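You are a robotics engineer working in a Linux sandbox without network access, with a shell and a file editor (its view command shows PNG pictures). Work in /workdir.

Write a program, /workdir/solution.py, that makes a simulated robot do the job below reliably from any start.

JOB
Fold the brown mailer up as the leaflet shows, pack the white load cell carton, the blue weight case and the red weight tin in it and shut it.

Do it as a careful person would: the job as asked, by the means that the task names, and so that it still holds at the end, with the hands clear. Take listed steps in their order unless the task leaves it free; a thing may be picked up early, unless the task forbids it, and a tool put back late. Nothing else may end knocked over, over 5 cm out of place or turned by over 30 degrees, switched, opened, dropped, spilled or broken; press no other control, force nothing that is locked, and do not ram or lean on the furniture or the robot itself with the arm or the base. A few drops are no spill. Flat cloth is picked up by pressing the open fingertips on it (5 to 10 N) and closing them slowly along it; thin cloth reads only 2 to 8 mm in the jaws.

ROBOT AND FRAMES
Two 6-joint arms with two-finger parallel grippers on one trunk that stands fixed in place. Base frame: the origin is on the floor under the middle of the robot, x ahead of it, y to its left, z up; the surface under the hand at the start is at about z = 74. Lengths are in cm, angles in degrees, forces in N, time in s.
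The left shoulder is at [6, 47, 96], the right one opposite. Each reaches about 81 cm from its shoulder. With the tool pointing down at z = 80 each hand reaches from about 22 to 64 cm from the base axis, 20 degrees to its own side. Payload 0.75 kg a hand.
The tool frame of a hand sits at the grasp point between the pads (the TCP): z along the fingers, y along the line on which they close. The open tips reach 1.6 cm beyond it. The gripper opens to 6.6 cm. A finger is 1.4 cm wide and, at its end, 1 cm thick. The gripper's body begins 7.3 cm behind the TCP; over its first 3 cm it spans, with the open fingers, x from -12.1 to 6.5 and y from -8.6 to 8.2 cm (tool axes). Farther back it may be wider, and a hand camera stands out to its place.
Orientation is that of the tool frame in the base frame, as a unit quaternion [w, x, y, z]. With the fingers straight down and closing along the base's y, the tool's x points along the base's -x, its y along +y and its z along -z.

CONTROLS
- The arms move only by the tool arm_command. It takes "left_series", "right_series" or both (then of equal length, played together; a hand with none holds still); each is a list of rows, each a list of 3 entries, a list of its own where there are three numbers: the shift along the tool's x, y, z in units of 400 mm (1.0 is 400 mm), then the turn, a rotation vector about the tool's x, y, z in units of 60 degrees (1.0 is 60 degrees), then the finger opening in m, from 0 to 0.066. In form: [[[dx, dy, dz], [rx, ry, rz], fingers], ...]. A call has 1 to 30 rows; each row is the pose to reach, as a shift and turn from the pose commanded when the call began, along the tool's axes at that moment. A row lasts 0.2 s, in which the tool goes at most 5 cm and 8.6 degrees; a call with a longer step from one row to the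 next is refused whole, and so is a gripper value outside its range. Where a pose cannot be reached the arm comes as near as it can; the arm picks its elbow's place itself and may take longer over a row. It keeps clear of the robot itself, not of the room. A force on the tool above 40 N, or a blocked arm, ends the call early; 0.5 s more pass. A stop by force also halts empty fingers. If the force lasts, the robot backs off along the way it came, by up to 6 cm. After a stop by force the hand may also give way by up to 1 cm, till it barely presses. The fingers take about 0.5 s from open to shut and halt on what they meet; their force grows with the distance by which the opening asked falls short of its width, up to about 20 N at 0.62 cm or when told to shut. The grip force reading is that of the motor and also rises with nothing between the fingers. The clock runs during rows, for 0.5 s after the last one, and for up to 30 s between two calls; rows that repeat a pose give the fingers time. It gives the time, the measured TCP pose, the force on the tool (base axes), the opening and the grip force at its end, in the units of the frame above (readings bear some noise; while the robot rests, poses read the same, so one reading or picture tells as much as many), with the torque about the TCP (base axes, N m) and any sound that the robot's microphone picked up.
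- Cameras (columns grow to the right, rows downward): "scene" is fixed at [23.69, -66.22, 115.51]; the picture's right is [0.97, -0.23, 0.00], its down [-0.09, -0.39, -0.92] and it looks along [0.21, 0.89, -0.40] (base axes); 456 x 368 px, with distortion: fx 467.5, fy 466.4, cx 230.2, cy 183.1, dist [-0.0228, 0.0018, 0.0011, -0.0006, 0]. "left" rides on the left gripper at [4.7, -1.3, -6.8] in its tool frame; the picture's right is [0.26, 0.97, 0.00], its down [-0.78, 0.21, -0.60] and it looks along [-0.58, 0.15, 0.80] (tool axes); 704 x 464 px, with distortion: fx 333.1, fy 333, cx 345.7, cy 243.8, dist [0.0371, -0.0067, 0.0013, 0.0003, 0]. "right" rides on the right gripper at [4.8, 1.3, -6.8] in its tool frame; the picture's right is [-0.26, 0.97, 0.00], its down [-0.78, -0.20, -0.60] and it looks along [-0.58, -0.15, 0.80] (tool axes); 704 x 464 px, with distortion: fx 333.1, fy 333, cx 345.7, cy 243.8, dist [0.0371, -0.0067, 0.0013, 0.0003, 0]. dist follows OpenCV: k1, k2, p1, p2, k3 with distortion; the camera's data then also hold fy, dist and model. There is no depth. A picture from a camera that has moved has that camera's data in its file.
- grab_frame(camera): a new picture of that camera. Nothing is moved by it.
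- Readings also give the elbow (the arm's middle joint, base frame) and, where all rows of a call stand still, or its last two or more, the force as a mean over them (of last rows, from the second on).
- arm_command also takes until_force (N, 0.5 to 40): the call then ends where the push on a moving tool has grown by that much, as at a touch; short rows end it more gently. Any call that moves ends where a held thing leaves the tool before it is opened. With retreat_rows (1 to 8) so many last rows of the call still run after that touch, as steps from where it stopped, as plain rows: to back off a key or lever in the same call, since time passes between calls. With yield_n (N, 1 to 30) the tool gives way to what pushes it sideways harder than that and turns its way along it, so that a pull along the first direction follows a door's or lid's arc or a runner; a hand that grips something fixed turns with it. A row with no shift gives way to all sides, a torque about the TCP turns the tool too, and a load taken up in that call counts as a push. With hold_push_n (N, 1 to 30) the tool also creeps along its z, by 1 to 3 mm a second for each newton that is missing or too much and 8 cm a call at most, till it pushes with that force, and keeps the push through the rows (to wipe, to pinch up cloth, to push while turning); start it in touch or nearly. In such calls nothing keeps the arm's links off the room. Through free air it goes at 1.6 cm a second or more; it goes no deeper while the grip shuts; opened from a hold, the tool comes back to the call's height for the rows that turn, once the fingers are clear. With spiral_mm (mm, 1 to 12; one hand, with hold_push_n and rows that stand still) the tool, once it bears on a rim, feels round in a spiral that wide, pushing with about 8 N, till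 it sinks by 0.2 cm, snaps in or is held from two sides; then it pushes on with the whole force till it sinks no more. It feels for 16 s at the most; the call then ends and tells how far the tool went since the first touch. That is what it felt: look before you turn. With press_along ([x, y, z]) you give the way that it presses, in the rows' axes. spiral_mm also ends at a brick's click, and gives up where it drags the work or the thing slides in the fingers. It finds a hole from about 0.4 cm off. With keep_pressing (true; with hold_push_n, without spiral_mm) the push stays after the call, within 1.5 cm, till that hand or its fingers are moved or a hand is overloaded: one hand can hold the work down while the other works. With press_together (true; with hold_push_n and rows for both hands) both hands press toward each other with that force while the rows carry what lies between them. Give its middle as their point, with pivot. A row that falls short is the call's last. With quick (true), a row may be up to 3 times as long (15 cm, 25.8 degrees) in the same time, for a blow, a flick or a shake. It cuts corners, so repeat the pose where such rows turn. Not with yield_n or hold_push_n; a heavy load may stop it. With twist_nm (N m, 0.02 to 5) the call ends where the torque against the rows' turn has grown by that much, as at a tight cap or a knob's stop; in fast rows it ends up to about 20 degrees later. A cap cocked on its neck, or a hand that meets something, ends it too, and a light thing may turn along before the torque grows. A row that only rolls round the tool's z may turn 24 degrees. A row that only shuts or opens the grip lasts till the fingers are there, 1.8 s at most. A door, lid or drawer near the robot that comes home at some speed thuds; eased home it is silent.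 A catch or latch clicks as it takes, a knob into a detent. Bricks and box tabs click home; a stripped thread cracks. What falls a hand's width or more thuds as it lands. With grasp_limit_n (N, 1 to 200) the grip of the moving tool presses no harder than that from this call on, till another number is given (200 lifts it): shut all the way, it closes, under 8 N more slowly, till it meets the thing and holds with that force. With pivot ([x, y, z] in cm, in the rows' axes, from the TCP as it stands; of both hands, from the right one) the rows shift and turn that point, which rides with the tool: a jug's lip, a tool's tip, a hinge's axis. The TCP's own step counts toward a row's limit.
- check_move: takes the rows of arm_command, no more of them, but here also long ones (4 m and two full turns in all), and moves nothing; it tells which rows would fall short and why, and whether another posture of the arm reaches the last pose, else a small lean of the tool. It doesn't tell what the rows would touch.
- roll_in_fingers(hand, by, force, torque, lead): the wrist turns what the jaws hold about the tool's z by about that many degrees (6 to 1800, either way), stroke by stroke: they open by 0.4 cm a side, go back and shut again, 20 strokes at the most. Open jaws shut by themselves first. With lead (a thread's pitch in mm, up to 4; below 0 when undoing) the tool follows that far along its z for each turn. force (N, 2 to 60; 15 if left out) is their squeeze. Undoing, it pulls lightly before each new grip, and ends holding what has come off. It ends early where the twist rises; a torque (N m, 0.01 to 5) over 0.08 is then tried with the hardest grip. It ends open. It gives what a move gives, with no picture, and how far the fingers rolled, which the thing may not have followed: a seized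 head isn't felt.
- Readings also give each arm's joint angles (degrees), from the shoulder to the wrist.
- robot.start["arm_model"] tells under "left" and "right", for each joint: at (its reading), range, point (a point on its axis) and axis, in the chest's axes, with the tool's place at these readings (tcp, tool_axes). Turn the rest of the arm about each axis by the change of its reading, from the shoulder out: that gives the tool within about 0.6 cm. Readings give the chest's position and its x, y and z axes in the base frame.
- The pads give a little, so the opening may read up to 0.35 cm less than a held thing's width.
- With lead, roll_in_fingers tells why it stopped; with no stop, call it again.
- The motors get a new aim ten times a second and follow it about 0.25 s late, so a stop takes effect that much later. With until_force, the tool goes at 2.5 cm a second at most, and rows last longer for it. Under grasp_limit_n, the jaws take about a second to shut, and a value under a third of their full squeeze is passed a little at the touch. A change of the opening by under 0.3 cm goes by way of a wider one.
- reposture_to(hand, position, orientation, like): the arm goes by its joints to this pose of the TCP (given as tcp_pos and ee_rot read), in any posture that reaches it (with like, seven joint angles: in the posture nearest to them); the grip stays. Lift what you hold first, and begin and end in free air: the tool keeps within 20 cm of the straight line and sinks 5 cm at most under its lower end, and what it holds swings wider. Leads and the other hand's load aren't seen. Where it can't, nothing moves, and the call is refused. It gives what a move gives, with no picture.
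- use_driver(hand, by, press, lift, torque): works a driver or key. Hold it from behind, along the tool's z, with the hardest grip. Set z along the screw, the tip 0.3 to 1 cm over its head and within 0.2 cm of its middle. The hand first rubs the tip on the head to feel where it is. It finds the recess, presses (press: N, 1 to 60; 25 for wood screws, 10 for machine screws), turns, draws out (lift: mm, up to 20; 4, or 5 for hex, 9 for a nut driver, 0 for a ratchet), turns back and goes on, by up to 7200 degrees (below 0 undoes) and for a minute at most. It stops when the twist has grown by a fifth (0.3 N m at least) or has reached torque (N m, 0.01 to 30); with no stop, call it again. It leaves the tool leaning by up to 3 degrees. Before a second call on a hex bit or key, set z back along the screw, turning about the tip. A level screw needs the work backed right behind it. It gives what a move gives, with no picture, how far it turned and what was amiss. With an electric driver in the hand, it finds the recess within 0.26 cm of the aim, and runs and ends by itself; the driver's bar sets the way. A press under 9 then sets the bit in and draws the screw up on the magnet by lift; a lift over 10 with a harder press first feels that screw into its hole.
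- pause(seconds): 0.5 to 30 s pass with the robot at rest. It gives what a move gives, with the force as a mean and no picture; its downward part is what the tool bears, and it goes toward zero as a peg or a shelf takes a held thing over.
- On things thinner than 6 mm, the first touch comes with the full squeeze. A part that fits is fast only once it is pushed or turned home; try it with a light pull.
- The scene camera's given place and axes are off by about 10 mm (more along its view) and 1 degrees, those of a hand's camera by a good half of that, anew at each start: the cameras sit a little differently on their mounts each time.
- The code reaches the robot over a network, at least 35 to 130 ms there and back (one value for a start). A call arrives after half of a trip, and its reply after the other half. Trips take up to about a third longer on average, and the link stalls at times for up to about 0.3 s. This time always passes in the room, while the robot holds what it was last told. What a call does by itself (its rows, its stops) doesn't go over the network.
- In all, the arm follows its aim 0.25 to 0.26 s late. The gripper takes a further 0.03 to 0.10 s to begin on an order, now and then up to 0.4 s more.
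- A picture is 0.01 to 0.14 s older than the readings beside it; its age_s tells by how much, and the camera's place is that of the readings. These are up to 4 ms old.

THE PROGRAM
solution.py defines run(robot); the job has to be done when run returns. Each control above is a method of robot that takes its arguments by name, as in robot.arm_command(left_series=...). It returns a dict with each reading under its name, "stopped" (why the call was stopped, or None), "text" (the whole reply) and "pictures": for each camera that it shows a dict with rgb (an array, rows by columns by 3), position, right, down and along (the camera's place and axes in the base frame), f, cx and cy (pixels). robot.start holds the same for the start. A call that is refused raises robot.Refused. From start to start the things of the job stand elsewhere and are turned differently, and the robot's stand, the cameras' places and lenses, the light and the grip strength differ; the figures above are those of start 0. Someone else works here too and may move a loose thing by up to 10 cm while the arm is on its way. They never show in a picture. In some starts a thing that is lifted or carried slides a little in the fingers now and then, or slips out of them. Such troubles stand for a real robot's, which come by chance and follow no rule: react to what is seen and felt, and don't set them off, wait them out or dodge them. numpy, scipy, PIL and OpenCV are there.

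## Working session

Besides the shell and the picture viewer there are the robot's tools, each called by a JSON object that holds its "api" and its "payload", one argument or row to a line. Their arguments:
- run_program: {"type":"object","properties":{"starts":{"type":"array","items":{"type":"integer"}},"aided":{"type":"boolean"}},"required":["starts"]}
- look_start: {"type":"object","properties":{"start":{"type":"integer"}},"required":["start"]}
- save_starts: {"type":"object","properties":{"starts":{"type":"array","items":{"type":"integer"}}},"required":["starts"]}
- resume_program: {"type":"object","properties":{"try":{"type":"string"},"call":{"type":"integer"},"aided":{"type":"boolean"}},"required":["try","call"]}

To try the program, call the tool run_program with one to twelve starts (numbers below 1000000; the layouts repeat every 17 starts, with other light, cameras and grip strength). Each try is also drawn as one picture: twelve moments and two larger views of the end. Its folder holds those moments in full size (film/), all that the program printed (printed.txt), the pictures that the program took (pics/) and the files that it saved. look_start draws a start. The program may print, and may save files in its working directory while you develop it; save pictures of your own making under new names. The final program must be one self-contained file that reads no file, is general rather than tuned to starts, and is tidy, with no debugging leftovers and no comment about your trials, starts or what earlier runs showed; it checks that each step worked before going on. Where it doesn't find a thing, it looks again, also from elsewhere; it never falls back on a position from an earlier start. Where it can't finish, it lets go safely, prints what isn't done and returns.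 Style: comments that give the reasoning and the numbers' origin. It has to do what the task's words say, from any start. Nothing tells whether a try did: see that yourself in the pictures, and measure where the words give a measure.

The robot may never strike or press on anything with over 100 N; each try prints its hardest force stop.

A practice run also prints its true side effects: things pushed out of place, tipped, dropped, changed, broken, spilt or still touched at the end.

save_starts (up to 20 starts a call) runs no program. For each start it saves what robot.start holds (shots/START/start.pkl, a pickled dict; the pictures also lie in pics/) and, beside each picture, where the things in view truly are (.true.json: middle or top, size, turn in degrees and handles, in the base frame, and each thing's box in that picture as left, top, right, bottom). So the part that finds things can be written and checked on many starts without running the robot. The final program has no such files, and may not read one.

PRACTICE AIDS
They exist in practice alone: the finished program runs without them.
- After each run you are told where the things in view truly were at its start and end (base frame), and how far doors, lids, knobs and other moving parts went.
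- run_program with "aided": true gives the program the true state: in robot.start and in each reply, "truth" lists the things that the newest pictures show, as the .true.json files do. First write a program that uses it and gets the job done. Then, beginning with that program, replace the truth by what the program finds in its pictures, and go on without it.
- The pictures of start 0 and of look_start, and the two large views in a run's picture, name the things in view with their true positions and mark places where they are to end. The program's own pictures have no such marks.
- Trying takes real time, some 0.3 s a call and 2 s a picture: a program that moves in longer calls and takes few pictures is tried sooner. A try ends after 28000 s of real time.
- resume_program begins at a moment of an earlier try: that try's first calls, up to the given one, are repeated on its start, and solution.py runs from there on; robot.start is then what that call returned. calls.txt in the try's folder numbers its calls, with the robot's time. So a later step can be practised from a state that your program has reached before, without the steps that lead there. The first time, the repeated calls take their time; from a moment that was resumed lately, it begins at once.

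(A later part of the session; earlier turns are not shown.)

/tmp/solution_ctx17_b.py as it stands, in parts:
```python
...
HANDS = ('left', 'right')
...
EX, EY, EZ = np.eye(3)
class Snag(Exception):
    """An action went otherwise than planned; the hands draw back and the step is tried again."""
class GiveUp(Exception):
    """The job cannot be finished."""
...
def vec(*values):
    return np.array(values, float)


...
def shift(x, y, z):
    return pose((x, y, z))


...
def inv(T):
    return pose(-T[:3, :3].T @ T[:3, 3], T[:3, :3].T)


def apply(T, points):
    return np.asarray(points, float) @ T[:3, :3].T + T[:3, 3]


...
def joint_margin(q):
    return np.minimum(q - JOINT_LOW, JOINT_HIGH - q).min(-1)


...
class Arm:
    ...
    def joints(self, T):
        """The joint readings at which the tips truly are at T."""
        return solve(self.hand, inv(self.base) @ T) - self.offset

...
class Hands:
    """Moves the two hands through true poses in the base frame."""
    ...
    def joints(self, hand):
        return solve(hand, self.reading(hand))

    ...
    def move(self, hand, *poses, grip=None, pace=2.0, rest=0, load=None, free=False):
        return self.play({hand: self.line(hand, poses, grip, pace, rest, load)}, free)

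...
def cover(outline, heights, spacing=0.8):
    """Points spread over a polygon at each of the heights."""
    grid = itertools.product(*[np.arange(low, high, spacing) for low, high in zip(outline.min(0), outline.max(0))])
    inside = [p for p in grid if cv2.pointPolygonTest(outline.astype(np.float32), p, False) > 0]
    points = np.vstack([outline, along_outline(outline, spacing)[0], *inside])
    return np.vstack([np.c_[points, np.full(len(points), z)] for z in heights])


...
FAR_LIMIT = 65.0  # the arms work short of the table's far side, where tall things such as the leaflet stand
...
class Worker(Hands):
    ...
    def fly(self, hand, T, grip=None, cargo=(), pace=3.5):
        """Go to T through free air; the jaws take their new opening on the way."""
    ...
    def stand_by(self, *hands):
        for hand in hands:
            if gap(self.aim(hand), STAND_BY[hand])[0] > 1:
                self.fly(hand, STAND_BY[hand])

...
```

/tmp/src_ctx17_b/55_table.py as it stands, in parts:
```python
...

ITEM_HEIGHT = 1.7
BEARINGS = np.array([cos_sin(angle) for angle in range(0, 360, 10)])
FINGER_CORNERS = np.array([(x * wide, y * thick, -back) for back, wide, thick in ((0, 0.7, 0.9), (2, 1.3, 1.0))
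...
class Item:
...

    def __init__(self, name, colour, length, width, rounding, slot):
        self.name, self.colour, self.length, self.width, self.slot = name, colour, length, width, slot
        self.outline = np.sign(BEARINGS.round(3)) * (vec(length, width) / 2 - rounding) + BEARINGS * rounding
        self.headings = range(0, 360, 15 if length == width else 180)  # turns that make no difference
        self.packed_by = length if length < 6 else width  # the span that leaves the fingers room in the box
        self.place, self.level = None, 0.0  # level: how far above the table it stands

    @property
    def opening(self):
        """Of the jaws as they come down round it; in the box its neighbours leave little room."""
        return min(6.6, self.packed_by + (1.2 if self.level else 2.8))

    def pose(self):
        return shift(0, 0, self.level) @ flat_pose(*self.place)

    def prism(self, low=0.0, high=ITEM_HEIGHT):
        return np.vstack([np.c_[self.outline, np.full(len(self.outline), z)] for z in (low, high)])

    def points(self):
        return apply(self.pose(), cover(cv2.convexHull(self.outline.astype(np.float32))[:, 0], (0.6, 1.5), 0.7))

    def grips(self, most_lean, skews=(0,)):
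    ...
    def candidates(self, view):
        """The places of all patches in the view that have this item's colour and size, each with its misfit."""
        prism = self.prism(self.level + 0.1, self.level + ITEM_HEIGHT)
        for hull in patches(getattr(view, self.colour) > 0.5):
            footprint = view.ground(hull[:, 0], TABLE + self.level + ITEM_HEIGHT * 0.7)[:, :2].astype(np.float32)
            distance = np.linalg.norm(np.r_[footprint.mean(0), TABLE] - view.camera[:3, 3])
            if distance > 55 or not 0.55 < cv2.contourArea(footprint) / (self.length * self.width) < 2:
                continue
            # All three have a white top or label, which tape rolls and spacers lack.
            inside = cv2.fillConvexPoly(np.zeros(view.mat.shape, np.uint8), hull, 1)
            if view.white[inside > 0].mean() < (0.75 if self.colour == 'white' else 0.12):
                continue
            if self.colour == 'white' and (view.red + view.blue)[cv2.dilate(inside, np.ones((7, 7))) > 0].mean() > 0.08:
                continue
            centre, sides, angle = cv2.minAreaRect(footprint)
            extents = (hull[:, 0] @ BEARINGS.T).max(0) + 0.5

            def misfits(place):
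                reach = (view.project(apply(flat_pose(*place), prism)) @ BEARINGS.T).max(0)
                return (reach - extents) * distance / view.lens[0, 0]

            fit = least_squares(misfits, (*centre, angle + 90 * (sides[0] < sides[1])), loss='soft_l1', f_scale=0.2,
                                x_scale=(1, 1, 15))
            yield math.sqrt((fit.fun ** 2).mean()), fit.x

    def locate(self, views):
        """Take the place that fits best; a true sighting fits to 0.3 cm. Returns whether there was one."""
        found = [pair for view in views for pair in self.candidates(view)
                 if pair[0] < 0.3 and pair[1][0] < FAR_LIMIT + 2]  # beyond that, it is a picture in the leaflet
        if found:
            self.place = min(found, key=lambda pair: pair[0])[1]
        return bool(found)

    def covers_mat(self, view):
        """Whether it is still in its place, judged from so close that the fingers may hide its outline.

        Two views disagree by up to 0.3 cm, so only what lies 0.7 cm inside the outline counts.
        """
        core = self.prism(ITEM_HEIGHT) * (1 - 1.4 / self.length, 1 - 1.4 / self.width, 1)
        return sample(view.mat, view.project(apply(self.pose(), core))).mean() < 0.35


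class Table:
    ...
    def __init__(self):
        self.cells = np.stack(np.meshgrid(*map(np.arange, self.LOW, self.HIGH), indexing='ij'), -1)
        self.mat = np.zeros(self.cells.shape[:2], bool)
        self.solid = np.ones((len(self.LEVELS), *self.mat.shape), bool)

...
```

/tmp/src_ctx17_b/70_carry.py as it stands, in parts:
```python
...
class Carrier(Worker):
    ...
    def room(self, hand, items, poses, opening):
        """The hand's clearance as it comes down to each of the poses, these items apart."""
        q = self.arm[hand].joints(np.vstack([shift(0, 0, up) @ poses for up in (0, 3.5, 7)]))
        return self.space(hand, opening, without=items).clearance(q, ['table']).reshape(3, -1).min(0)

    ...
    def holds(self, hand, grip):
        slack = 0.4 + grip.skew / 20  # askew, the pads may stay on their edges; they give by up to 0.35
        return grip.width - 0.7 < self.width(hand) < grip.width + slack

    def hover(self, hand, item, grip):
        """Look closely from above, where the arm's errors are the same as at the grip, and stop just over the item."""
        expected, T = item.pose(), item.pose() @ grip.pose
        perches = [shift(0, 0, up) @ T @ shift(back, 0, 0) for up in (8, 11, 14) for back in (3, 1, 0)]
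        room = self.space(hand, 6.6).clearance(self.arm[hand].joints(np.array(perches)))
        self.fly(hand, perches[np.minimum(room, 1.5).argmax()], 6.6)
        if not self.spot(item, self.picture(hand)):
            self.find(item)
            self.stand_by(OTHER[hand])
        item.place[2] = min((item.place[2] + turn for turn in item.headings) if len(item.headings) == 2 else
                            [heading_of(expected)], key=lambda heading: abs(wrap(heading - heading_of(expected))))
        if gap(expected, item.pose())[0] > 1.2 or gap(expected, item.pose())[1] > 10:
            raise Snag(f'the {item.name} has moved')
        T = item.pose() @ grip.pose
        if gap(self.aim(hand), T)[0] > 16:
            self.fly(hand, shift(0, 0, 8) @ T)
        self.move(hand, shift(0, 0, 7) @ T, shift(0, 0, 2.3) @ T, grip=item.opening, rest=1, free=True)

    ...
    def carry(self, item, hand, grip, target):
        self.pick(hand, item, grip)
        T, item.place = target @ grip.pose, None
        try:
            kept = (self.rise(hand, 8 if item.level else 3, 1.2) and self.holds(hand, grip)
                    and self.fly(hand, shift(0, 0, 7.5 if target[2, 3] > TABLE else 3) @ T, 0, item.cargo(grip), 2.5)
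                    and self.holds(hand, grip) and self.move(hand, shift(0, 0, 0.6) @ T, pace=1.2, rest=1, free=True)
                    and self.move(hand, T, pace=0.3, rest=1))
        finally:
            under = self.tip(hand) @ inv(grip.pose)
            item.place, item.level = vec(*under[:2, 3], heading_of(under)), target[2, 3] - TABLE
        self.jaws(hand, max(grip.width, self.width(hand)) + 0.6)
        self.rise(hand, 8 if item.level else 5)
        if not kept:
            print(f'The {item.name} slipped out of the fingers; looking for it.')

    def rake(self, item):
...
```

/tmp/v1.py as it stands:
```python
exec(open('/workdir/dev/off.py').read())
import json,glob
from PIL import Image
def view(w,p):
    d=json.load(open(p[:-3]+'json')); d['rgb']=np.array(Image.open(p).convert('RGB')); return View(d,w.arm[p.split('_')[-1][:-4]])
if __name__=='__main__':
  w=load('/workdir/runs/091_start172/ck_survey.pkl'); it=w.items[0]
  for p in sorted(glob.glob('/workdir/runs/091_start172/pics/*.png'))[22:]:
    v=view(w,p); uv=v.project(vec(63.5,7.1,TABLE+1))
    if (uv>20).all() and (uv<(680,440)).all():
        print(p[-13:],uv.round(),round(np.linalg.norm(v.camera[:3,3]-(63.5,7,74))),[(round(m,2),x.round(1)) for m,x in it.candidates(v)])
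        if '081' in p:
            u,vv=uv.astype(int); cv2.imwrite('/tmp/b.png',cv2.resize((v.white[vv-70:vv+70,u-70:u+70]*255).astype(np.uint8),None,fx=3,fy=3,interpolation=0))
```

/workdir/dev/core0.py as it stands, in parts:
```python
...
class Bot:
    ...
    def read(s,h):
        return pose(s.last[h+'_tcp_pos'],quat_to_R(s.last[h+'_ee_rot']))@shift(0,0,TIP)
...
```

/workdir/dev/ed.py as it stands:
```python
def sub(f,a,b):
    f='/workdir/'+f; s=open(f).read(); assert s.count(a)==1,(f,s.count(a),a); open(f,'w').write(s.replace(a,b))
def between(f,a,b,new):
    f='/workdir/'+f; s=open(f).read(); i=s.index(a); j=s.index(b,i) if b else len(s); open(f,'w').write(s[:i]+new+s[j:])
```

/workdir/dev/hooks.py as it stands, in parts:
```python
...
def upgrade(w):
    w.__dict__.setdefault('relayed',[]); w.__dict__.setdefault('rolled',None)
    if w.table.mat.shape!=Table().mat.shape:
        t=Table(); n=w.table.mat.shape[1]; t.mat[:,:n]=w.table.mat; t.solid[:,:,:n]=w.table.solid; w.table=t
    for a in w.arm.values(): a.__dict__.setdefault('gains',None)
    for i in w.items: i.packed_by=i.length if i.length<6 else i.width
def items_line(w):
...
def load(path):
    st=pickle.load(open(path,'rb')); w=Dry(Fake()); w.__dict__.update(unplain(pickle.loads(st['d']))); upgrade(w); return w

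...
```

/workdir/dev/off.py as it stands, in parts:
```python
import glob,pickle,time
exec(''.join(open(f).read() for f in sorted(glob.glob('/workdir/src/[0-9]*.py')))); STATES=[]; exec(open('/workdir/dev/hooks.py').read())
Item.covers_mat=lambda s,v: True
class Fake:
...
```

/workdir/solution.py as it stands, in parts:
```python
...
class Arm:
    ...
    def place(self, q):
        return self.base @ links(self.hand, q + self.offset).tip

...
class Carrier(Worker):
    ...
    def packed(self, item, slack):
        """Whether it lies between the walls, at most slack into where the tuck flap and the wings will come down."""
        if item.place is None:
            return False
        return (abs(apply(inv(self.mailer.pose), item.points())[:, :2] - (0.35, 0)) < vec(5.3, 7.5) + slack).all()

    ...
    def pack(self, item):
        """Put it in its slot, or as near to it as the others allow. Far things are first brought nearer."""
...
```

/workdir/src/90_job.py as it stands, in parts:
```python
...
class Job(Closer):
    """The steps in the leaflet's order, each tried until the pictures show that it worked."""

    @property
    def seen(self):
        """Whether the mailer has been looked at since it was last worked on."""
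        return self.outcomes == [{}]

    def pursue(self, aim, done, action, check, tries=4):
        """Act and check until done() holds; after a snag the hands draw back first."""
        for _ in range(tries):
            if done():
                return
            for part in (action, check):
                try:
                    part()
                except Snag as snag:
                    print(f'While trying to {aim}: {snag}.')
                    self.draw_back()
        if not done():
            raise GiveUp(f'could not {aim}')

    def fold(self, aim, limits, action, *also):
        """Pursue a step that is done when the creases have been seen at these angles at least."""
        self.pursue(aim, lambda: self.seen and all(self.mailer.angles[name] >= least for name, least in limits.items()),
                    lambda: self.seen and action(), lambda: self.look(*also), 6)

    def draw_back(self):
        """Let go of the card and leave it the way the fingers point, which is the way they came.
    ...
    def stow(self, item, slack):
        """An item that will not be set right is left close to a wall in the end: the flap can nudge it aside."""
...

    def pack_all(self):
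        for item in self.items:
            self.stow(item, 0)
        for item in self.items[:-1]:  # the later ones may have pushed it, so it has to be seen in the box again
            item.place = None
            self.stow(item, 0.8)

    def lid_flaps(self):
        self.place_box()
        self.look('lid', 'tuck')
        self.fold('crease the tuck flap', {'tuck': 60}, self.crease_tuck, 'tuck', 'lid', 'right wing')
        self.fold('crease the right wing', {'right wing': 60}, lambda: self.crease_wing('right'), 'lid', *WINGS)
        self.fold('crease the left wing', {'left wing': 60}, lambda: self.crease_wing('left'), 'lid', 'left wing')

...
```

```bash
cd /workdir; cat > /tmp/e1.py <<'E'
exec(open('/workdir/dev/ed.py').read())
f='src/55_table.py'
sub(f,"ITEM_HEIGHT = 1.7\n","")
between(f,"    def __init__(self, name, colour, length, width, rounding, slot):","    @property\n    def opening",'''    def __init__(self, name, colour, length, width, rounding, slot):
        self.name, self.colour, self.slot = name, colour, slot
        self.length, self.width, self.height, self.rounding = length, width, 1.7, rounding
        self.headings = range(0, 360, 15 if length == width else 180)  # turns that make no difference
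        self.place, self.level = None, 0.0  # level: how far above the table it stands
        self.upset = False  # whether a fall or a push may have left it label down or, if it is long, on its edge

    @property
    def outline(self):
        return np.sign(BEARINGS.round(3)) * (vec(self.length, self.width) / 2 - self.rounding) + BEARINGS * self.rounding

    @property
    def packed_by(self):
        """The span that leaves the fingers room in the box."""
        return self.length if self.length < 6 else self.width

''')
sub(f,'''    def prism(self, low=0.0, high=ITEM_HEIGHT):
        return np.vstack([np.c_[self.outline, np.full(len(self.outline), z)] for z in (low, high)])
''','''    def prism(self, low=0.0):
        return np.vstack([np.c_[self.outline, np.full(len(BEARINGS), z)] for z in (low, self.height)])
''')
sub(f,'''        return apply(self.pose(), cover(cv2.convexHull(self.outline.astype(np.float32))[:, 0], (0.6, 1.5), 0.7))
''','''        hull = cv2.convexHull(self.outline.astype(np.float32))[:, 0]
        return apply(self.pose(), cover(hull, (0.6, self.height - 0.2), 0.7))
''')
sub(f,"prism = self.prism(self.level + 0.1, self.level + ITEM_HEIGHT)","prism = self.prism(0.1) + self.level * EZ")
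sub(f,'''            if view.white[inside > 0].mean() < (0.75 if self.colour == 'white' else 0.12):
                continue
''','''            blank_side = self.upset and getattr(view, self.colour)[inside > 0].mean() > 0.85
            if view.white[inside > 0].mean() < (0.75 if self.colour == 'white' else 0.12) and not blank_side:
                continue
''')
between(f,"        found = [pair for view in views","    def covers_mat",'''        may_stand = self.upset and self.length > 6
        for _ in range(1 + may_stand):
            found = [pair for view in views for pair in self.candidates(view)
                     if pair[0] < 0.3 and pair[1][0] < FAR_LIMIT + 2]  # beyond that, it is a picture in the leaflet
            if found:
                self.place = min(found, key=lambda pair: pair[0])[1]
                return True
            if may_stand:
                self.width, self.height = self.height, self.width
        return False

''')
s=open('/workdir/'+f).read().replace('ITEM_HEIGHT','self.height'); open('/workdir/'+f,'w').write(s)
f='src/70_carry.py'
sub(f,"shift(0, 0, 2.3) @ T, grip=item.opening","shift(0, 0, item.height + 0.6) @ T, grip=item.opening")
sub(f,'''        if not kept:
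            print(''','''        if not kept:
            item.upset = True
            print(''')
s=open('/workdir/'+f).read()
s+='''
    def shove(self, item):
        """Slide an item in the box on towards the left wall, closer than fingers that hold it can go.

        The next item's inner finger comes down at y = 1.6 in the box, and would tip an item that it landed on.
        With the item's near side at 2.6, the wing still has 1.5 between its far side and the wall.
        """
        way = 2.6 + item.width / 2 - apply(inv(self.mailer.pose), item.pose()[:3, 3])[1]
        if way < 0.25:
            return
        self.stand_by(*HANDS)
        across, grips = self.mailer.pose[:3, 1], item.pose() @ [grip.pose for grip in item.grips(18)]
        ends = shift(*across * (way - item.width / 2 - 0.95) + 0.2 * EZ) @ grips  # the shut tips are 1.9 thick
        starts = shift(*-across * (way + 1.2)) @ ends
        rooms = np.array([np.minimum(self.room(hand, [], starts, 0), self.room(hand, [item], ends, 0)) for hand in HANDS])
        if rooms.max() < 0.3:
            raise Snag(f'no hand gets beside the {item.name}')
        side, k = np.unravel_index(rooms.argmax(), rooms.shape)
        hand, item.place = HANDS[side], None
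        self.fly(hand, shift(0, 0, 7.5) @ starts[k], 0)
        self.move(hand, starts[k], pace=1.2, rest=1)
        self.move(hand, ends[k], pace=0.4, rest=1)
        self.move(hand, starts[k], shift(0, 0, 8) @ starts[k], pace=1.2)
'''
open('/workdir/'+f,'w').write(s)
f='src/90_job.py'
between(f,"    def pursue(","    def fold(",'''    def attempt(self, aim, *parts):
        """Run the parts in turn; after a snag the hands draw back first."""
        for part in parts:
            try:
                part()
            except Snag as snag:
                print(f'While trying to {aim}: {snag}.')
                self.draw_back()

    def pursue(self, aim, done, action, check, tries=4):
        """Act and check until done() holds."""
        for _ in range(tries):
            if done():
                return
            self.attempt(aim, action, check)
        if not done():
            raise GiveUp(f'could not {aim}')

''')
between(f,"    def pack_all(","    def lid_flaps(",'''    def pack_all(self):
        carton, case, tin = self.items
        self.stow(carton, 0)
        self.attempt('make room in the box', lambda: self.shove(carton))
        for item, slack in ((carton, 0.8), (case, 0), (tin, 0)):
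            self.stow(item, slack)
        for item in (carton, case):  # the later ones may have pushed it, so it has to be seen in the box again
            item.place, item.upset = None, True
            self.stow(item, 0.8)

''')
sub('dev/hooks.py',"    for i in w.items: i.packed_by=i.length if i.length<6 else i.width","    for i,r in zip(w.items,(.05,.5,2.2)): [i.__dict__.setdefault(k,v) for k,v in dict(height=1.7,rounding=r,upset=False).items()]")
E
python /tmp/e1.py; grep -n "^HANDS\|^def shift\|^def cover" -A3 src/*.py | head -20; grep -n "self.height" src/55_table.py; grep -n "prism(" src/*.py
cat > /tmp/t1.py <<'E'
exec(open('/tmp/v1.py').read().split("if __name__")[0])
# dry run of the shove
for s in (200,203,206,209,210):
    w=load(f'/workdir/runs/095_start{s}/ck_pack_all.pkl'); c=w.items[0]
    for i in w.items[1:]: i.place=None
    y=apply(inv(w.mailer.pose),c.pose()[:3,3])
    _m=w.move
    def mv(h,*P,**k): print('   ',h,[(inv(w.mailer.pose)@T)[:3,3].round(1).tolist() for T in P],P[0][:3,2].round(2),round(joint_margin(w.arm[h].joints(P[0])[None])[0])); return _m(h,*P,**k)
    w.move=mv; print(s,y.round(2)); w.shove(c)
# on-edge detection on 222
w=load('/workdir/runs/095_start205/ck_pack_all.pkl')
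for h in HANDS: w.arm[h]=Hands(Fake()).arm[h]
for n in ('526_right','545_left','547_left','563_left','565_right','568_left','767_left','769_left'):
    v=view(w,f'/workdir/runs/098_start222/pics/{n}.png'); c=w.items[0]; c.upset=True; c.width,c.height=3.4,1.7; c.level=0.3
    print(n,c.locate([v]),c.width,c.place,[round(m,2) for m,_ in c.candidates(v)])
E
python /tmp/t1.py
```

```text
src/10_maths.py:21:HANDS = ('left', 'right')
src/10_maths.py-22-SIDE = {'left': 1, 'right': -1}
src/10_maths.py-23-OTHER = {'left': 'right', 'right': 'left'}
src/10_maths.py-24-TABLE = 74.0
--
src/10_maths.py:65:def shift(x, y, z):
src/10_maths.py-66-    return pose((x, y, z))
src/10_maths.py-67-
src/10_maths.py-68-
--
src/30_mailer.py:63:def cover(outline, heights, spacing=0.8):
src/30_mailer.py-64-    """Points spread over a polygon at each of the heights."""
src/30_mailer.py-65-    grid = itertools.product(*[np.arange(low, high, spacing) for low, high in zip(outline.min(0), outline.max(0))])
src/30_mailer.py-66-    inside = [p for p in grid if cv2.pointPolygonTest(outline.astype(np.float32), p, False) > 0]
40:        self.length, self.width, self.height, self.rounding = length, width, 1.7, rounding
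63:        return np.vstack([np.c_[self.outline, np.full(len(BEARINGS), z)] for z in (low, self.height)])
67:        return apply(self.pose(), cover(hull, (0.6, self.height - 0.2), 0.7))
79:            depth = (self.height / 2 - support(R, EZ) - 0.2) / -R[2, 2]  # the tips stay 0.2 above the ground
80:            grips.append(Grip(pose(EZ * self.height / 2 + R[:, 2] * depth, R), width, abs(lean), abs(skew)))
85:        centres = apply(inv(grip.pose), np.c_[self.outline[::3] * 0.8, np.full(12, self.height / 2)])
92:            footprint = view.ground(hull[:, 0], TABLE + self.level + self.height * 0.7)[:, :2].astype(np.float32)
124:                self.width, self.height = self.height, self.width
132:        core = self.prism(self.height) * (1 - 1.4 / self.length, 1 - 1.4 / self.width, 1)
src/55_table.py:62:    def prism(self, low=0.0):
src/55_table.py:90:        prism = self.prism(0.1) + self.level * EZ
src/55_table.py:132:        core = self.prism(self.height) * (1 - 1.4 / self.length, 1 - 1.4 / self.width, 1)
src/70_carry.py:150:        view, rim, plans = self.glance(item.place), apply(item.pose(), item.prism()), []
src/70_carry.py:187:        rims = (item.prism()[:36] @ poses[:, :3, :3].transpose(0, 2, 1) + poses[:, None, :3, 3])[..., :2]
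src/70_carry.py:235:            rim = apply(T, item.prism())
200 [0.44 3.71 0.3 ]
    left [[0.5, -0.1, 0.8]] [ 0.1  -0.   -0.99] 16
    left [[0.5, 1.6, 0.8]] [ 0.1  -0.   -0.99] 20
    left [[0.5, -0.1, 0.8], [0.5, -0.1, 8.8]] [ 0.1  -0.   -0.99] 16
203 [0.22 3.31 0.3 ]
    right [[0.3, -0.5, 0.8]] [ 0.1  -0.   -0.99] 22
    right [[0.3, 1.7, 0.8]] [ 0.1  -0.   -0.99] 18
    right [[0.3, -0.5, 0.8], [0.3, -0.5, 8.8]] [ 0.1  -0.   -0.99] 22
206 [0.48 3.62 0.3 ]
    left [[0.5, -0.2, 0.8]] [ 0.1   0.   -0.99] 18
    left [[0.5, 1.7, 0.8]] [ 0.1   0.   -0.99] 21
    left [[0.5, -0.2, 0.8], [0.5, -0.2, 8.8]] [ 0.1   0.   -0.99] 18
209 [0.31 2.93 0.3 ]
    left [[0.4, -0.9, 0.8]] [ 0.1   0.   -0.99] 17
    left [[0.4, 1.7, 0.8]] [ 0.1   0.   -0.99] 22
    left [[0.4, -0.9, 0.8], [0.4, -0.9, 8.8]] [ 0.1   0.   -0.99] 17
210 [0.87 3.9  0.3 ]
    right [[0.9, 0.1, 0.8]] [ 0.1   0.   -0.99] 20
    right [[0.9, 1.7, 0.8]] [ 0.1   0.   -0.99] 17
    right [[0.9, 0.1, 0.8], [0.9, 0.1, 8.8]] [ 0.1   0.   -0.99] 20
526_right True 3.4 [33.57  2.51  0.41] [0.26, 0.98, 0.8, 0.31, 0.74, 0.39]
545_left True 1.7 [ 35.19   4.61 172.63] [0.12, 0.16, 1.74]
547_left False 3.4 [ 35.19   4.61 172.63] [0.74, 1.38, 1.04, 1.86, 1.39, 0.83, 2.09, 1.49]
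563_left True 1.7 [ 36.43   5.01 172.79] [1.43, 1.48, 0.1, 0.11, 2.06, 1.49, 1.88, 2.38, 1.51]
565_right True 3.4 [ 34.15   5.42 172.05] [0.24, 1.09, 1.34, 0.28, 1.74, 0.35, 0.37]
568_left True 1.7 [ 36.78   5.18 172.75] [0.1, 0.09, 1.81, 1.5, 1.9]
767_left False 3.4 [ 36.78   5.18 172.75] [1.73, 2.33, 0.9, 1.04, 2.09, 1.44, 0.3, 1.18]
769_left True 1.7 [ 36.96   3.26 169.45] [0.3, 0.23, 2.07, 2.27, 2.26]
```

```bash
cd /workdir; cat > /tmp/t2.py <<'E'
exec(open('/tmp/v1.py').read().split("if __name__")[0])
for s in (200,203,206):
  for edge in (0,1):
    w=load(f'/workdir/runs/095_start{s}/ck_place_box.pkl'); c=w.items[0]
    if edge: c.upset=True; c.width,c.height=1.7,3.4
    for it in w.items:
        w.pack(it)
        if it is c:
            p=c.place.copy(); w.shove(c); print('   shoved',c.place is None); c.place=p+(0,0.75*(not edge),0)
        print(s,edge,it.colour,w.packed(it,0),apply(inv(w.mailer.pose),it.pose()[:3,3]).round(2))
E
python /tmp/t2.py 2>&1 | grep -v "carry\|tight" | head -40; cat src/[0-9]*.py > solution.py; python -m pyflakes solution.py 2>&1 | head; awk 'length>124' solution.py; rm -rf /tmp/src_ctx18_a; cp -r src /tmp/src_ctx18_a
```

```text
   shoved True
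200 0 white True [0.4 4.3 0.3]
200 0 blue True [ 2.6 -2.5  0.3]
200 0 red True [-2.3 -2.7  0.3]
   shoved False
200 1 white True [0.4  3.55 0.3 ]
200 1 blue True [ 2.6 -2.5  0.3]
200 1 red True [-2.3 -2.7  0.3]
   shoved True
203 0 white True [0.4 4.3 0.3]
203 0 blue True [ 2.6 -2.5  0.3]
203 0 red True [-2.3 -2.7  0.3]
   shoved False
203 1 white True [0.4  3.55 0.3 ]
203 1 blue True [ 2.6 -2.5  0.3]
203 1 red True [-2.3 -2.7  0.3]
   shoved True
206 0 white True [0.4 4.3 0.3]
206 0 blue True [ 2.6 -2.5  0.3]
206 0 red True [-2.3 -2.7  0.3]
   shoved False
206 1 white True [0.4  3.55 0.3 ]
206 1 blue True [ 2.6 -2.5  0.3]
206 1 red True [-2.3 -2.7  0.3]
python3.13: No module named pyflakes
```

{"api": "run_program", "payload": {
  "starts": [224,225,226,227,228,229,230,231,232,233,234,235]
}}

```text
start 224: the program ran to its end; ended at 1795 s after 696 calls; force stops 0; side effects: none; picture: runs/099_start224/film.png
truly, at the start (base frame, cm): brown mailer middle [48.9, 13.7, 74.1], turned 34.0 degrees; white load cell carton middle [55.8, -3.9, 74.8], turned -131.0 degrees; brown mailer inside top [48.6, 14.0, 74.3], turned 34.0 degrees; blue weight case middle [42.9, -12.8, 74.8], turned -116.0 degrees; red weight tin middle [50.7, -19.6, 74.8], turned 115.0 degrees; blue spacer middle [41.5, -29.0, 74.6], turned -86.0 degrees; brown mailer left back ear middle [35.1, 14.6, 74.1], turned to 0.0 degrees (shut 90.0, open 0.0); brown mailer left lid wing middle [31.2, 22.4, 74.1], turned to 0.0 degrees (shut 90.0, open 0.0); bar load cell middle [34.0, -33.5, 76.5], turned -90.0 degrees; brown mailer left outer wall middle [39.1, 7.2, 74.1], turned to -0.0 degrees (shut 90.0, open 0.0); thumb nut middle [49.0, -29.0, 74.7], turned 0.0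 degrees; brown mailer left wall top middle [36.4, 5.4, 74.1], turned to 0.0 degrees (shut 90.0, open 0.0); brown mailer left inner wall middle [33.7, 3.6, 74.1], turned to 0.0 degrees (shut 90.0, open 0.0); brown mailer back wall middle [44.1, 20.8, 74.1], turned to -0.0 degrees (shut 90.0, open 0.0); brown mailer lid middle [39.5, 27.8, 74.1], turned to -0.0 degrees (shut 90.0, open 0.0); blue spacer middle [41.5, -37.5, 74.6], turned -95.0 degrees
truly, at the end (base frame, cm): brown mailer middle [35.6, 2.2, 74.1], turned -83.0 degrees; white load cell carton middle [35.2, 6.4, 75.1], turned 7.0 degrees; bar load cell middle [34.0, -33.5, 76.5], turned -90.0 degrees; blue spacer middle [41.5, -37.5, 74.6], turned -95.0 degrees; balance base middle [41.5, -57.0, 76.8], turned -90.0 degrees; thumb nut middle [49.0, -37.0, 74.7], turned 0.0 degrees; blue spacer middle [41.5, -29.0, 74.6], turned -86.0 degrees; thumb nut middle [49.0, -29.0, 74.7], turned 0.0 degrees; pan pad middle [56.5, -41.5, 74.9], turned -90.0 degrees; pan pad middle [57.1, -46.5, 74.9], turned -90.0 degrees; pan pad middle [56.5, -51.5, 74.9], turned -90.0 degrees; bubble level middle [56.5, -35.5, 74.8], turned -90.0 degrees; pan pad middle [57.1, -56.5, 74.9], turned -90.0 degrees; overload stop middle [56.5, -29.0, 74.6], turned -90.0 degrees; brown mailer left wall top middle [34.5, 10.7, 80.0], turned to 90.0 degrees (shut 90.0, open 0.0); display module middle [57.0, -64.8, 75.1], turned -90.0 degrees
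truly, parts that move: brown mailer left back ear turns from 90 (shut) to 0 (open) degrees: 0 at the start, -77.9 to 150.4 on the way, 89.5 at the end; brown mailer left lid wing turns from 90 (shut) to 0 (open) degrees: 0 at the start, -5 to 123.8 on the way, 88.9 at the end; brown mailer left outer wall turns from 90 (shut) to 0 (open) degrees: -0 at the start, -0 to 90.5 on the way, 89.5 at the end; brown mailer left wall top turns from 90 (shut) to 0 (open) degrees: 0 at the start, -0.1 to 99.1 on the way, 90 at the end; brown mailer left inner wall turns from 90 (shut) to 0 (open) degrees: 0 at the start, 0 to 109.3 on the way, 89.3 at the end; brown mailer back wall turns from 90 (shut) to 0 (open) degrees: -0 at the start, -0.1 to 160.8 on the way, 91.3 at the end; brown mailer lid turns from 90 (shut) to 0 (open) degrees: -0 at the start, -88.5 to 91.1 on the way, 91.1 at the end; brown mailer tuck flap turns from 90 (shut) to 0 (open) degrees: -0 at the start, -0 to 116.3 on the way, 88.3 at the end
The mailer is folded, packed and shut.

start 225: the program ran to its end; ended at 1642 s after 643 calls; force stops 0; side effects: none; picture: runs/099_start225/film.png
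truly, at the start (base frame, cm): brown mailer middle [34.8, 8.3, 74.1], turned -77.0 degrees; white load cell carton middle [52.6, -9.3, 74.8], turned 161.0 degrees; brown mailer inside top [35.2, 8.4, 74.3], turned -77.0 degrees; blue weight case middle [61.7, -8.8, 74.8], turned 97.0 degrees; red weight tin middle [54.4, -17.0, 74.8], turned -71.0 degrees; brown mailer left back ear middle [40.5, 20.9, 74.1], turned to 0.0 degrees (shut 90.0, open 0.0); brown mailer left outer wall middle [32.1, 19.8, 74.1], turned to -0.0 degrees (shut 90.0, open 0.0); brown mailer back wall middle [43.1, 10.3, 74.1], turned to -0.0 degrees (shut 90.0, open 0.0); brown mailer left wall top middle [31.4, 22.9, 74.1], turned to 0.0 degrees (shut 90.0, open 0.0); brown mailer left lid wing middle [49.1, 21.8, 74.1], turned to 0.0 degrees (shut 90.0, open 0.0); brown mailer left inner wall middle [30.6, 26.0, 74.1], turned to 0.0 degrees (shut 90.0, open 0.0); brown mailer lid middle [51.3, 12.2, 74.1], turned to -0.0 degrees (shut 90.0, open 0.0); brown mailer left front ear middle [24.1, 17.1, 74.1], turned to -0.0 degrees (shut 90.0, open 0.0); brown mailer front wall middle [26.5, 6.4, 74.1], turned to 0.0 degrees (shut 90.0, open 0.0); brown mailer right back ear middle [45.5, -0.5, 74.1], turned to 0.0 degrees (shut 90.0, open 0.0); brown mailer right outer wall middle [37.5, -3.1, 74.1], turned to -0.0 degrees (shut 90.0, open 0.0)
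truly, at the end (base frame, cm): brown mailer middle [35.6, 1.9, 74.1], turned -84.0 degrees; blue spacer middle [36.5, -37.5, 74.6], turned -95.0 degrees; balance base middle [36.5, -57.0, 76.8], turned -90.0 degrees; bar load cell middle [29.0, -33.5, 76.5], turned -90.0 degrees; thumb nut middle [44.0, -37.0, 74.7], turned 0.0 degrees; blue spacer middle [36.5, -29.0, 74.6], turned -86.0 degrees; pan pad middle [51.5, -41.5, 74.9], turned -90.0 degrees; pan pad middle [52.1, -46.5, 74.9], turned -90.0 degrees; pan pad middle [51.5, -51.5, 74.9], turned -90.0 degrees; thumb nut middle [44.0, -29.0, 74.7], turned 0.0 degrees; bubble level middle [51.5, -35.5, 74.8], turned -90.0 degrees; pan pad middle [52.1, -56.5, 74.9], turned -90.0 degrees; overload stop middle [51.5, -29.0, 74.6], turned -90.0 degrees; display module middle [52.0, -64.8, 75.1], turned -90.0 degrees; brown mailer left wall top middle [34.7, 10.3, 80.0], turned to 84.6 degrees (shut 90.0, open 0.0); brown mailer left outer wall middle [34.6, 10.7, 77.1], turned to 89.5 degrees (shut 90.0, open 0.0)
truly, parts that move: brown mailer left back ear turns from 90 (shut) to 0 (open) degrees: 0 at the start, -78.3 to 145.1 on the way, 89.5 at the end; brown mailer left outer wall turns from 90 (shut) to 0 (open) degrees: -0 at the start, -0 to 90.4 on the way, 89.5 at the end; brown mailer back wall turns from 90 (shut) to 0 (open) degrees: -0 at the start, -0.1 to 160.9 on the way, 90.4 at the end; brown mailer left wall top turns from 90 (shut) to 0 (open) degrees: 0 at the start, 0 to 99 on the way, 84.6 at the end; brown mailer left lid wing turns from 90 (shut) to 0 (open) degrees: 0 at the start, -4.4 to 118.5 on the way, 88.9 at the end; brown mailer left inner wall turns from 90 (shut) to 0 (open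) degrees: 0 at the start, -0.1 to 110.1 on the way, 94.6 at the end; brown mailer lid turns from 90 (shut) to 0 (open) degrees: -0 at the start, -89 to 92.2 on the way, 92 at the end; brown mailer left front ear turns from 90 (shut) to 0 (open) degrees: -0 at the start, -23 to 147.5 on the way, 89.5 at the end
The mailer is folded, packed and shut.

start 226: the program ran to its end; ended at 1805 s after 676 calls; force stops 0; side effects: none; picture: runs/099_start226/film.png
truly, at the start (base frame, cm): brown mailer middle [38.0, 24.2, 74.1], turned -110.0 degrees; white load cell carton middle [47.0, -15.4, 74.8], turned 141.0 degrees; brown mailer inside top [38.3, 24.1, 74.3], turned -110.0 degrees; blue weight case middle [48.2, -4.0, 74.8], turned 142.0 degrees; red weight tin middle [59.6, -2.2, 74.8], turned -97.0 degrees; brown mailer back wall middle [46.0, 21.3, 74.1], turned to -0.0 degrees (shut 90.0, open 0.0); brown mailer front wall middle [30.0, 27.2, 74.1], turned to 0.0 degrees (shut 90.0, open 0.0); brown mailer right outer wall middle [33.9, 13.2, 74.1], turned to -0.0 degrees (shut 90.0, open 0.0); brown mailer right back ear middle [42.1, 11.0, 74.1], turned to 0.0 degrees (shut 90.0, open 0.0); brown mailer left outer wall middle [42.0, 35.3, 74.1], turned to -0.0 degrees (shut 90.0, open 0.0); brown mailer left back ear middle [49.6, 31.7, 74.1], turned to 0.0 degrees (shut 90.0, open 0.0); brown mailer right wall top middle [32.8, 10.2, 74.1], turned to 0.0 degrees (shut 90.0, open 0.0); brown mailer right front ear middle [26.3, 16.8, 74.1], turned to -0.0 degrees (shut 90.0, open 0.0); brown mailer lid middle [53.9, 18.4, 74.1], turned to -0.0 degrees (shut 90.0, open 0.0); brown mailer left front ear middle [33.8, 37.5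, 74.1], turned to -0.0 degrees (shut 90.0, open 0.0); brown mailer left wall top middle [43.1, 38.3, 74.1], turned to 0.0 degrees (shut 90.0, open 0.0)
truly, at the end (base frame, cm): brown mailer middle [35.7, 2.2, 74.1], turned -84.0 degrees; balance base middle [41.5, -52.0, 76.8], turned -90.0 degrees; bar load cell middle [33.9, -29.2, 76.5], turned -88.0 degrees; blue spacer middle [41.5, -32.5, 74.6], turned -95.0 degrees; thumb nut middle [49.0, -32.0, 74.7], turned 0.0 degrees; pan pad middle [56.5, -46.5, 74.9], turned -90.0 degrees; blue spacer middle [41.5, -24.0, 74.6], turned -86.0 degrees; pan pad middle [57.1, -41.5, 74.9], turned -90.0 degrees; pan pad middle [57.1, -51.5, 74.9], turned -90.0 degrees; pan pad middle [56.5, -36.5, 74.9], turned -90.0 degrees; thumb nut middle [49.0, -24.0, 74.7], turned 0.0 degrees; display module middle [57.0, -59.8, 75.1], turned -90.0 degrees; bubble level middle [56.5, -30.5, 74.8], turned -90.0 degrees; pan carrier middle [37.5, -74.5, 74.8], turned -85.0 degrees; brown mailer left wall top middle [34.8, 10.7, 80.0], turned to 85.4 degrees (shut 90.0, open 0.0); brown mailer left outer wall middle [34.7, 11.0, 77.1], turned to 89.5 degrees (shut 90.0, open 0.0)
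truly, parts that move: brown mailer back wall turns from 90 (shut) to 0 (open) degrees: -0 at the start, -0.1 to 161.3 on the way, 89.1 at the end; brown mailer front wall turns from 90 (shut) to 0 (open) degrees: 0 at the start, 0 to 145.9 on the way, 86.6 at the end; brown mailer right outer wall turns from 90 (shut) to 0 (open) degrees: -0 at the start, -0 to 90.4 on the way, 89.5 at the end; brown mailer right back ear turns from 90 (shut) to 0 (open) degrees: 0 at the start, -78.9 to 146.3 on the way, 89.5 at the end; brown mailer left outer wall turns from 90 (shut) to 0 (open) degrees: -0 at the start, -0 to 90.4 on the way, 89.5 at the end; brown mailer left back ear turns from 90 (shut) to 0 (open) degrees: 0 at the start, -78.9 to 152.2 on the way, 89.5 at the end; brown mailer right wall top turns from 90 (shut) to 0 (open) degrees: 0 at the start, 0 to 98.8 on the way, 83.4 at the end; brown mailer right front ear turns from 90 (shut) to 0 (open) degrees: -0 at the start, -21.9 to 149 on the way, 89.5 at the end
The mailer is folded, packed and shut.

start 227: the program ran to its end; ended at 1695 s after 635 calls; force stops 0; side effects: none; picture: runs/099_start227/film.png
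truly, at the start (base frame, cm): brown mailer middle [41.3, 27.8, 74.1], turned -99.0 degrees; white load cell carton middle [38.4, -5.5, 74.8], turned -169.0 degrees; brown mailer inside top [41.7, 27.7, 74.3], turned -99.0 degrees; blue weight case middle [56.5, -18.6, 74.8], turned -163.0 degrees; red weight tin middle [47.7, -8.2, 74.8], turned 42.0 degrees; brown mailer front wall middle [32.9, 29.1, 74.1], turned to 0.0 degrees (shut 90.0, open 0.0); brown mailer right front ear middle [31.3, 18.2, 74.1], turned to -0.0 degrees (shut 90.0, open 0.0); brown mailer right outer wall middle [39.6, 16.2, 74.1], turned to -0.0 degrees (shut 90.0, open 0.0); brown mailer left front ear middle [34.6, 39.9, 74.1], turned to -0.0 degrees (shut 90.0, open 0.0); brown mailer right wall top middle [39.1, 13.0, 74.1], turned to 0.0 degrees (shut 90.0, open 0.0); brown mailer right inner wall middle [38.6, 9.8, 74.1], turned to 0.0 degrees (shut 90.0, open 0.0); brown mailer left outer wall middle [43.1, 39.4, 74.1], turned to -0.0 degrees (shut 90.0, open 0.0); brown mailer back wall middle [49.8, 26.5, 74.1], turned to -0.0 degrees (shut 90.0, open 0.0); brown mailer right back ear middle [48.0, 15.7, 74.1], turned to 0.0 degrees (shut 90.0, open 0.0); brown mailer left wall top middle [43.5, 42.6, 74.1], turned to 0.0 degrees (shut 90.0, open 0.0); brown mailer left back ear middle [51.3, 37.4, 74.1], turned to 0.0 degrees (shut 90.0, open 0.0)
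truly, at the end (base frame, cm): brown mailer middle [35.7, 2.4, 74.1], turned -83.0 degrees; balance base middle [41.5, -52.0, 76.8], turned -90.0 degrees; blue spacer middle [41.5, -32.5, 74.6], turned -95.0 degrees; bar load cell middle [34.0, -28.5, 76.5], turned -90.0 degrees; thumb nut middle [49.0, -32.0, 74.7], turned 0.0 degrees; blue spacer middle [41.5, -24.0, 74.6], turned -86.0 degrees; pan pad middle [56.5, -46.5, 74.9], turned -90.0 degrees; pan pad middle [57.1, -41.5, 74.9], turned -90.0 degrees; pan pad middle [57.1, -51.5, 74.9], turned -90.0 degrees; pan pad middle [56.5, -36.5, 74.9], turned -90.0 degrees; thumb nut middle [49.0, -24.0, 74.7], turned 0.0 degrees; bubble level middle [56.5, -30.5, 74.8], turned -90.0 degrees; display module middle [57.0, -59.8, 75.1], turned -90.0 degrees; pan carrier middle [37.5, -74.5, 74.8], turned -85.0 degrees; brown mailer left wall top middle [34.7, 10.9, 80.0], turned to 86.2 degrees (shut 90.0, open 0.0); overload stop middle [56.5, -24.0, 74.6], turned -90.0 degrees
truly, parts that move: brown mailer front wall turns from 90 (shut) to 0 (open) degrees: 0 at the start, 0 to 147 on the way, 86.1 at the end; brown mailer right front ear turns from 90 (shut) to 0 (open) degrees: -0 at the start, -25 to 148.8 on the way, 89.5 at the end; brown mailer right outer wall turns from 90 (shut) to 0 (open) degrees: -0 at the start, -0.1 to 90.4 on the way, 89.5 at the end; brown mailer left front ear turns from 90 (shut) to 0 (open) degrees: -0 at the start, -25 to 148.7 on the way, 89.5 at the end; brown mailer right wall top turns from 90 (shut) to 0 (open) degrees: 0 at the start, 0 to 99.9 on the way, 84.8 at the end; brown mailer right inner wall turns from 90 (shut) to 0 (open) degrees: 0 at the start, -0.1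 to 109.5 on the way, 94.4 at the end; brown mailer left outer wall turns from 90 (shut) to 0 (open) degrees: -0 at the start, -0.1 to 90.4 on the way, 89.5 at the end; brown mailer back wall turns from 90 (shut) to 0 (open) degrees: -0 at the start, -0.1 to 161.3 on the way, 90.4 at the end
The blue weight case slipped out of the fingers; looking for it.
The mailer is folded, packed and shut.

start 228: the program ran to its end; ended at 1644 s after 649 calls; force stops 0; side effects: none; picture: runs/099_start228/film.png
truly, at the start (base frame, cm): brown mailer middle [35.1, 13.4, 74.1], turned -73.0 degrees; white load cell carton middle [52.7, -11.6, 74.8], turned -56.0 degrees; brown mailer inside top [35.5, 13.5, 74.3], turned -73.0 degrees; blue weight case middle [42.5, -13.5, 74.8], turned -100.0 degrees; red weight tin middle [32.3, -15.6, 74.8], turned 47.0 degrees; brown mailer front wall middle [27.0, 10.9, 74.1], turned to 0.0 degrees (shut 90.0, open 0.0); brown mailer back wall middle [43.3, 16.0, 74.1], turned to -0.0 degrees (shut 90.0, open 0.0); brown mailer left outer wall middle [31.6, 24.6, 74.1], turned to -0.0 degrees (shut 90.0, open 0.0); brown mailer right outer wall middle [38.6, 2.2, 74.1], turned to -0.0 degrees (shut 90.0, open 0.0); brown mailer left front ear middle [23.8, 21.4, 74.1], turned to -0.0 degrees (shut 90.0, open 0.0); brown mailer right front ear middle [30.3, 0.4, 74.1], turned to -0.0 degrees (shut 90.0, open 0.0); brown mailer left wall top middle [30.6, 27.7, 74.1], turned to 0.0 degrees (shut 90.0, open 0.0); brown mailer left back ear middle [39.8, 26.4, 74.1], turned to 0.0 degrees (shut 90.0, open 0.0); brown mailer right back ear middle [46.4, 5.5, 74.1], turned to 0.0 degrees (shut 90.0, open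 0.0); brown mailer right wall top middle [39.6, -0.9, 74.1], turned to 0.0 degrees (shut 90.0, open 0.0); brown mailer left inner wall middle [29.7, 30.7, 74.1], turned to 0.0 degrees (shut 90.0, open 0.0)
truly, at the end (base frame, cm): brown mailer middle [35.7, 1.6, 74.1], turned -84.0 degrees; white load cell carton middle [35.8, 6.0, 75.1], turned -174.0 degrees; red weight tin middle [33.5, -1.7, 75.1], turned 21.0 degrees; blue spacer middle [36.5, -37.5, 74.6], turned -95.0 degrees; balance base middle [36.5, -57.0, 76.8], turned -90.0 degrees; bar load cell middle [29.0, -33.5, 76.5], turned -90.0 degrees; thumb nut middle [44.0, -37.0, 74.7], turned 0.0 degrees; blue spacer middle [36.5, -29.0, 74.6], turned -86.0 degrees; pan pad middle [51.5, -41.5, 74.9], turned -90.0 degrees; pan pad middle [52.1, -46.5, 74.9], turned -90.0 degrees; pan pad middle [51.5, -51.5, 74.9], turned -90.0 degrees; thumb nut middle [44.0, -29.0, 74.7], turned 0.0 degrees; bubble level middle [51.5, -35.5, 74.8], turned -90.0 degrees; pan pad middle [52.1, -56.5, 74.9], turned -90.0 degrees; overload stop middle [51.5, -29.0, 74.6], turned -90.0 degrees; brown mailer left wall top middle [34.9, 10.0, 80.0], turned to 89.0 degrees (shut 90.0, open 0.0)
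truly, parts that move: brown mailer front wall turns from 90 (shut) to 0 (open) degrees: 0 at the start, 0 to 146.4 on the way, 86.1 at the end; brown mailer back wall turns from 90 (shut) to 0 (open) degrees: -0 at the start, -0.1 to 160.8 on the way, 89.8 at the end; brown mailer left outer wall turns from 90 (shut) to 0 (open) degrees: -0 at the start, -0 to 90.4 on the way, 89.5 at the end; brown mailer right outer wall turns from 90 (shut) to 0 (open) degrees: -0 at the start, -0 to 90.4 on the way, 89.5 at the end; brown mailer left front ear turns from 90 (shut) to 0 (open) degrees: -0 at the start, -23.2 to 145.9 on the way, 89.5 at the end; brown mailer right front ear turns from 90 (shut) to 0 (open) degrees: -0 at the start, -23.2 to 147.9 on the way, 89.5 at the end; brown mailer left wall top turns from 90 (shut) to 0 (open) degrees: 0 at the start, 0 to 99 on the way, 89 at the end; brown mailer left back ear turns from 90 (shut) to 0 (open) degrees: 0 at the start, -78 to 146.1 on the way, 89.5 at the end
The mailer is folded, packed and shut.

start 229: the program ran to its end; ended at 1685 s after 629 calls; force stops 0; side effects: none; picture: runs/099_start229/film.png
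truly, at the start (base frame, cm): brown mailer middle [36.3, 14.8, 74.1], turned -90.0 degrees; white load cell carton middle [52.0, -7.1, 74.8], turned 78.0 degrees; brown mailer inside top [36.7, 14.8, 74.3], turned -90.0 degrees; blue weight case middle [37.6, -11.0, 74.8], turned -64.0 degrees; red weight tin middle [53.2, -17.3, 74.8], turned -48.0 degrees; brown mailer left back ear middle [44.7, 25.7, 74.1], turned to 0.0 degrees (shut 90.0, open 0.0); brown mailer back wall middle [44.8, 14.8, 74.1], turned to -0.0 degrees (shut 90.0, open 0.0); brown mailer left outer wall middle [36.3, 26.6, 74.1], turned to -0.0 degrees (shut 90.0, open 0.0); brown mailer left wall top middle [36.3, 29.8, 74.1], turned to 0.0 degrees (shut 90.0, open 0.0); brown mailer left lid wing middle [53.3, 24.5, 74.1], turned to 0.0 degrees (shut 90.0, open 0.0); brown mailer lid middle [53.2, 14.7, 74.1], turned to -0.0 degrees (shut 90.0, open 0.0); brown mailer left inner wall middle [36.4, 33.0, 74.1], turned to 0.0 degrees (shut 90.0, open 0.0); brown mailer left front ear middle [27.9, 25.8, 74.1], turned to -0.0 degrees (shut 90.0, open 0.0); brown mailer front wall middle [27.7, 14.8, 74.1], turned to -0.0 degrees (shut 90.0, open 0.0); brown mailer right back ear middle [44.6, 3.8, 74.1], turned to 0.0 degrees (shut 90.0, open 0.0); brown mailer right outer wall middle [36.2, 3.0, 74.1], turned to -0.0 degrees (shut 90.0, open 0.0)
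truly, at the end (base frame, cm): brown mailer middle [36.1, 2.8, 74.1], turned -84.0 degrees; balance base middle [41.5, -52.0, 76.8], turned -90.0 degrees; blue spacer middle [41.5, -32.5, 74.6], turned -95.0 degrees; bar load cell middle [34.0, -28.9, 76.5], turned -90.0 degrees; thumb nut middle [49.0, -32.0, 74.7], turned 0.0 degrees; pan pad middle [56.5, -46.5, 74.9], turned -90.0 degrees; blue spacer middle [41.5, -24.0, 74.6], turned -86.0 degrees; pan pad middle [57.1, -41.5, 74.9], turned -90.0 degrees; pan pad middle [57.1, -51.5, 74.9], turned -90.0 degrees; pan pad middle [56.5, -36.5, 74.9], turned -90.0 degrees; thumb nut middle [49.0, -24.0, 74.7], turned 0.0 degrees; bubble level middle [56.5, -30.5, 74.8], turned -90.0 degrees; display module middle [57.0, -59.8, 75.1], turned -90.0 degrees; pan carrier middle [37.5, -74.5, 74.8], turned -85.0 degrees; brown mailer left wall top middle [35.2, 11.2, 80.0], turned to 88.6 degrees (shut 90.0, open 0.0); overload stop middle [56.5, -24.0, 74.6], turned -90.0 degrees
truly, parts that move: brown mailer left back ear turns from 90 (shut) to 0 (open) degrees: 0 at the start, -78.9 to 147.3 on the way, 89.5 at the end; brown mailer back wall turns from 90 (shut) to 0 (open) degrees: -0 at the start, -0.1 to 161.2 on the way, 90.7 at the end; brown mailer left outer wall turns from 90 (shut) to 0 (open) degrees: -0 at the start, -0 to 90.4 on the way, 89.5 at the end; brown mailer left wall top turns from 90 (shut) to 0 (open) degrees: 0 at the start, 0 to 98.7 on the way, 88.6 at the end; brown mailer left lid wing turns from 90 (shut) to 0 (open) degrees: 0 at the start, -5 to 119.4 on the way, 88.9 at the end; brown mailer lid turns from 90 (shut) to 0 (open) degrees: -0 at the start, -90 to 91.9 on the way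, 91.8 at the end; brown mailer left inner wall turns from 90 (shut) to 0 (open) degrees: 0 at the start, 0 to 109.8 on the way, 90.7 at the end; brown mailer left front ear turns from 90 (shut) to 0 (open) degrees: -0 at the start, -22.9 to 147.6 on the way, 89.4 at the end
The mailer is folded, packed and shut.

start 230: the program ran to its end; ended at 1630 s after 623 calls; force stops 0; side effects: none; picture: runs/099_start230/film.png
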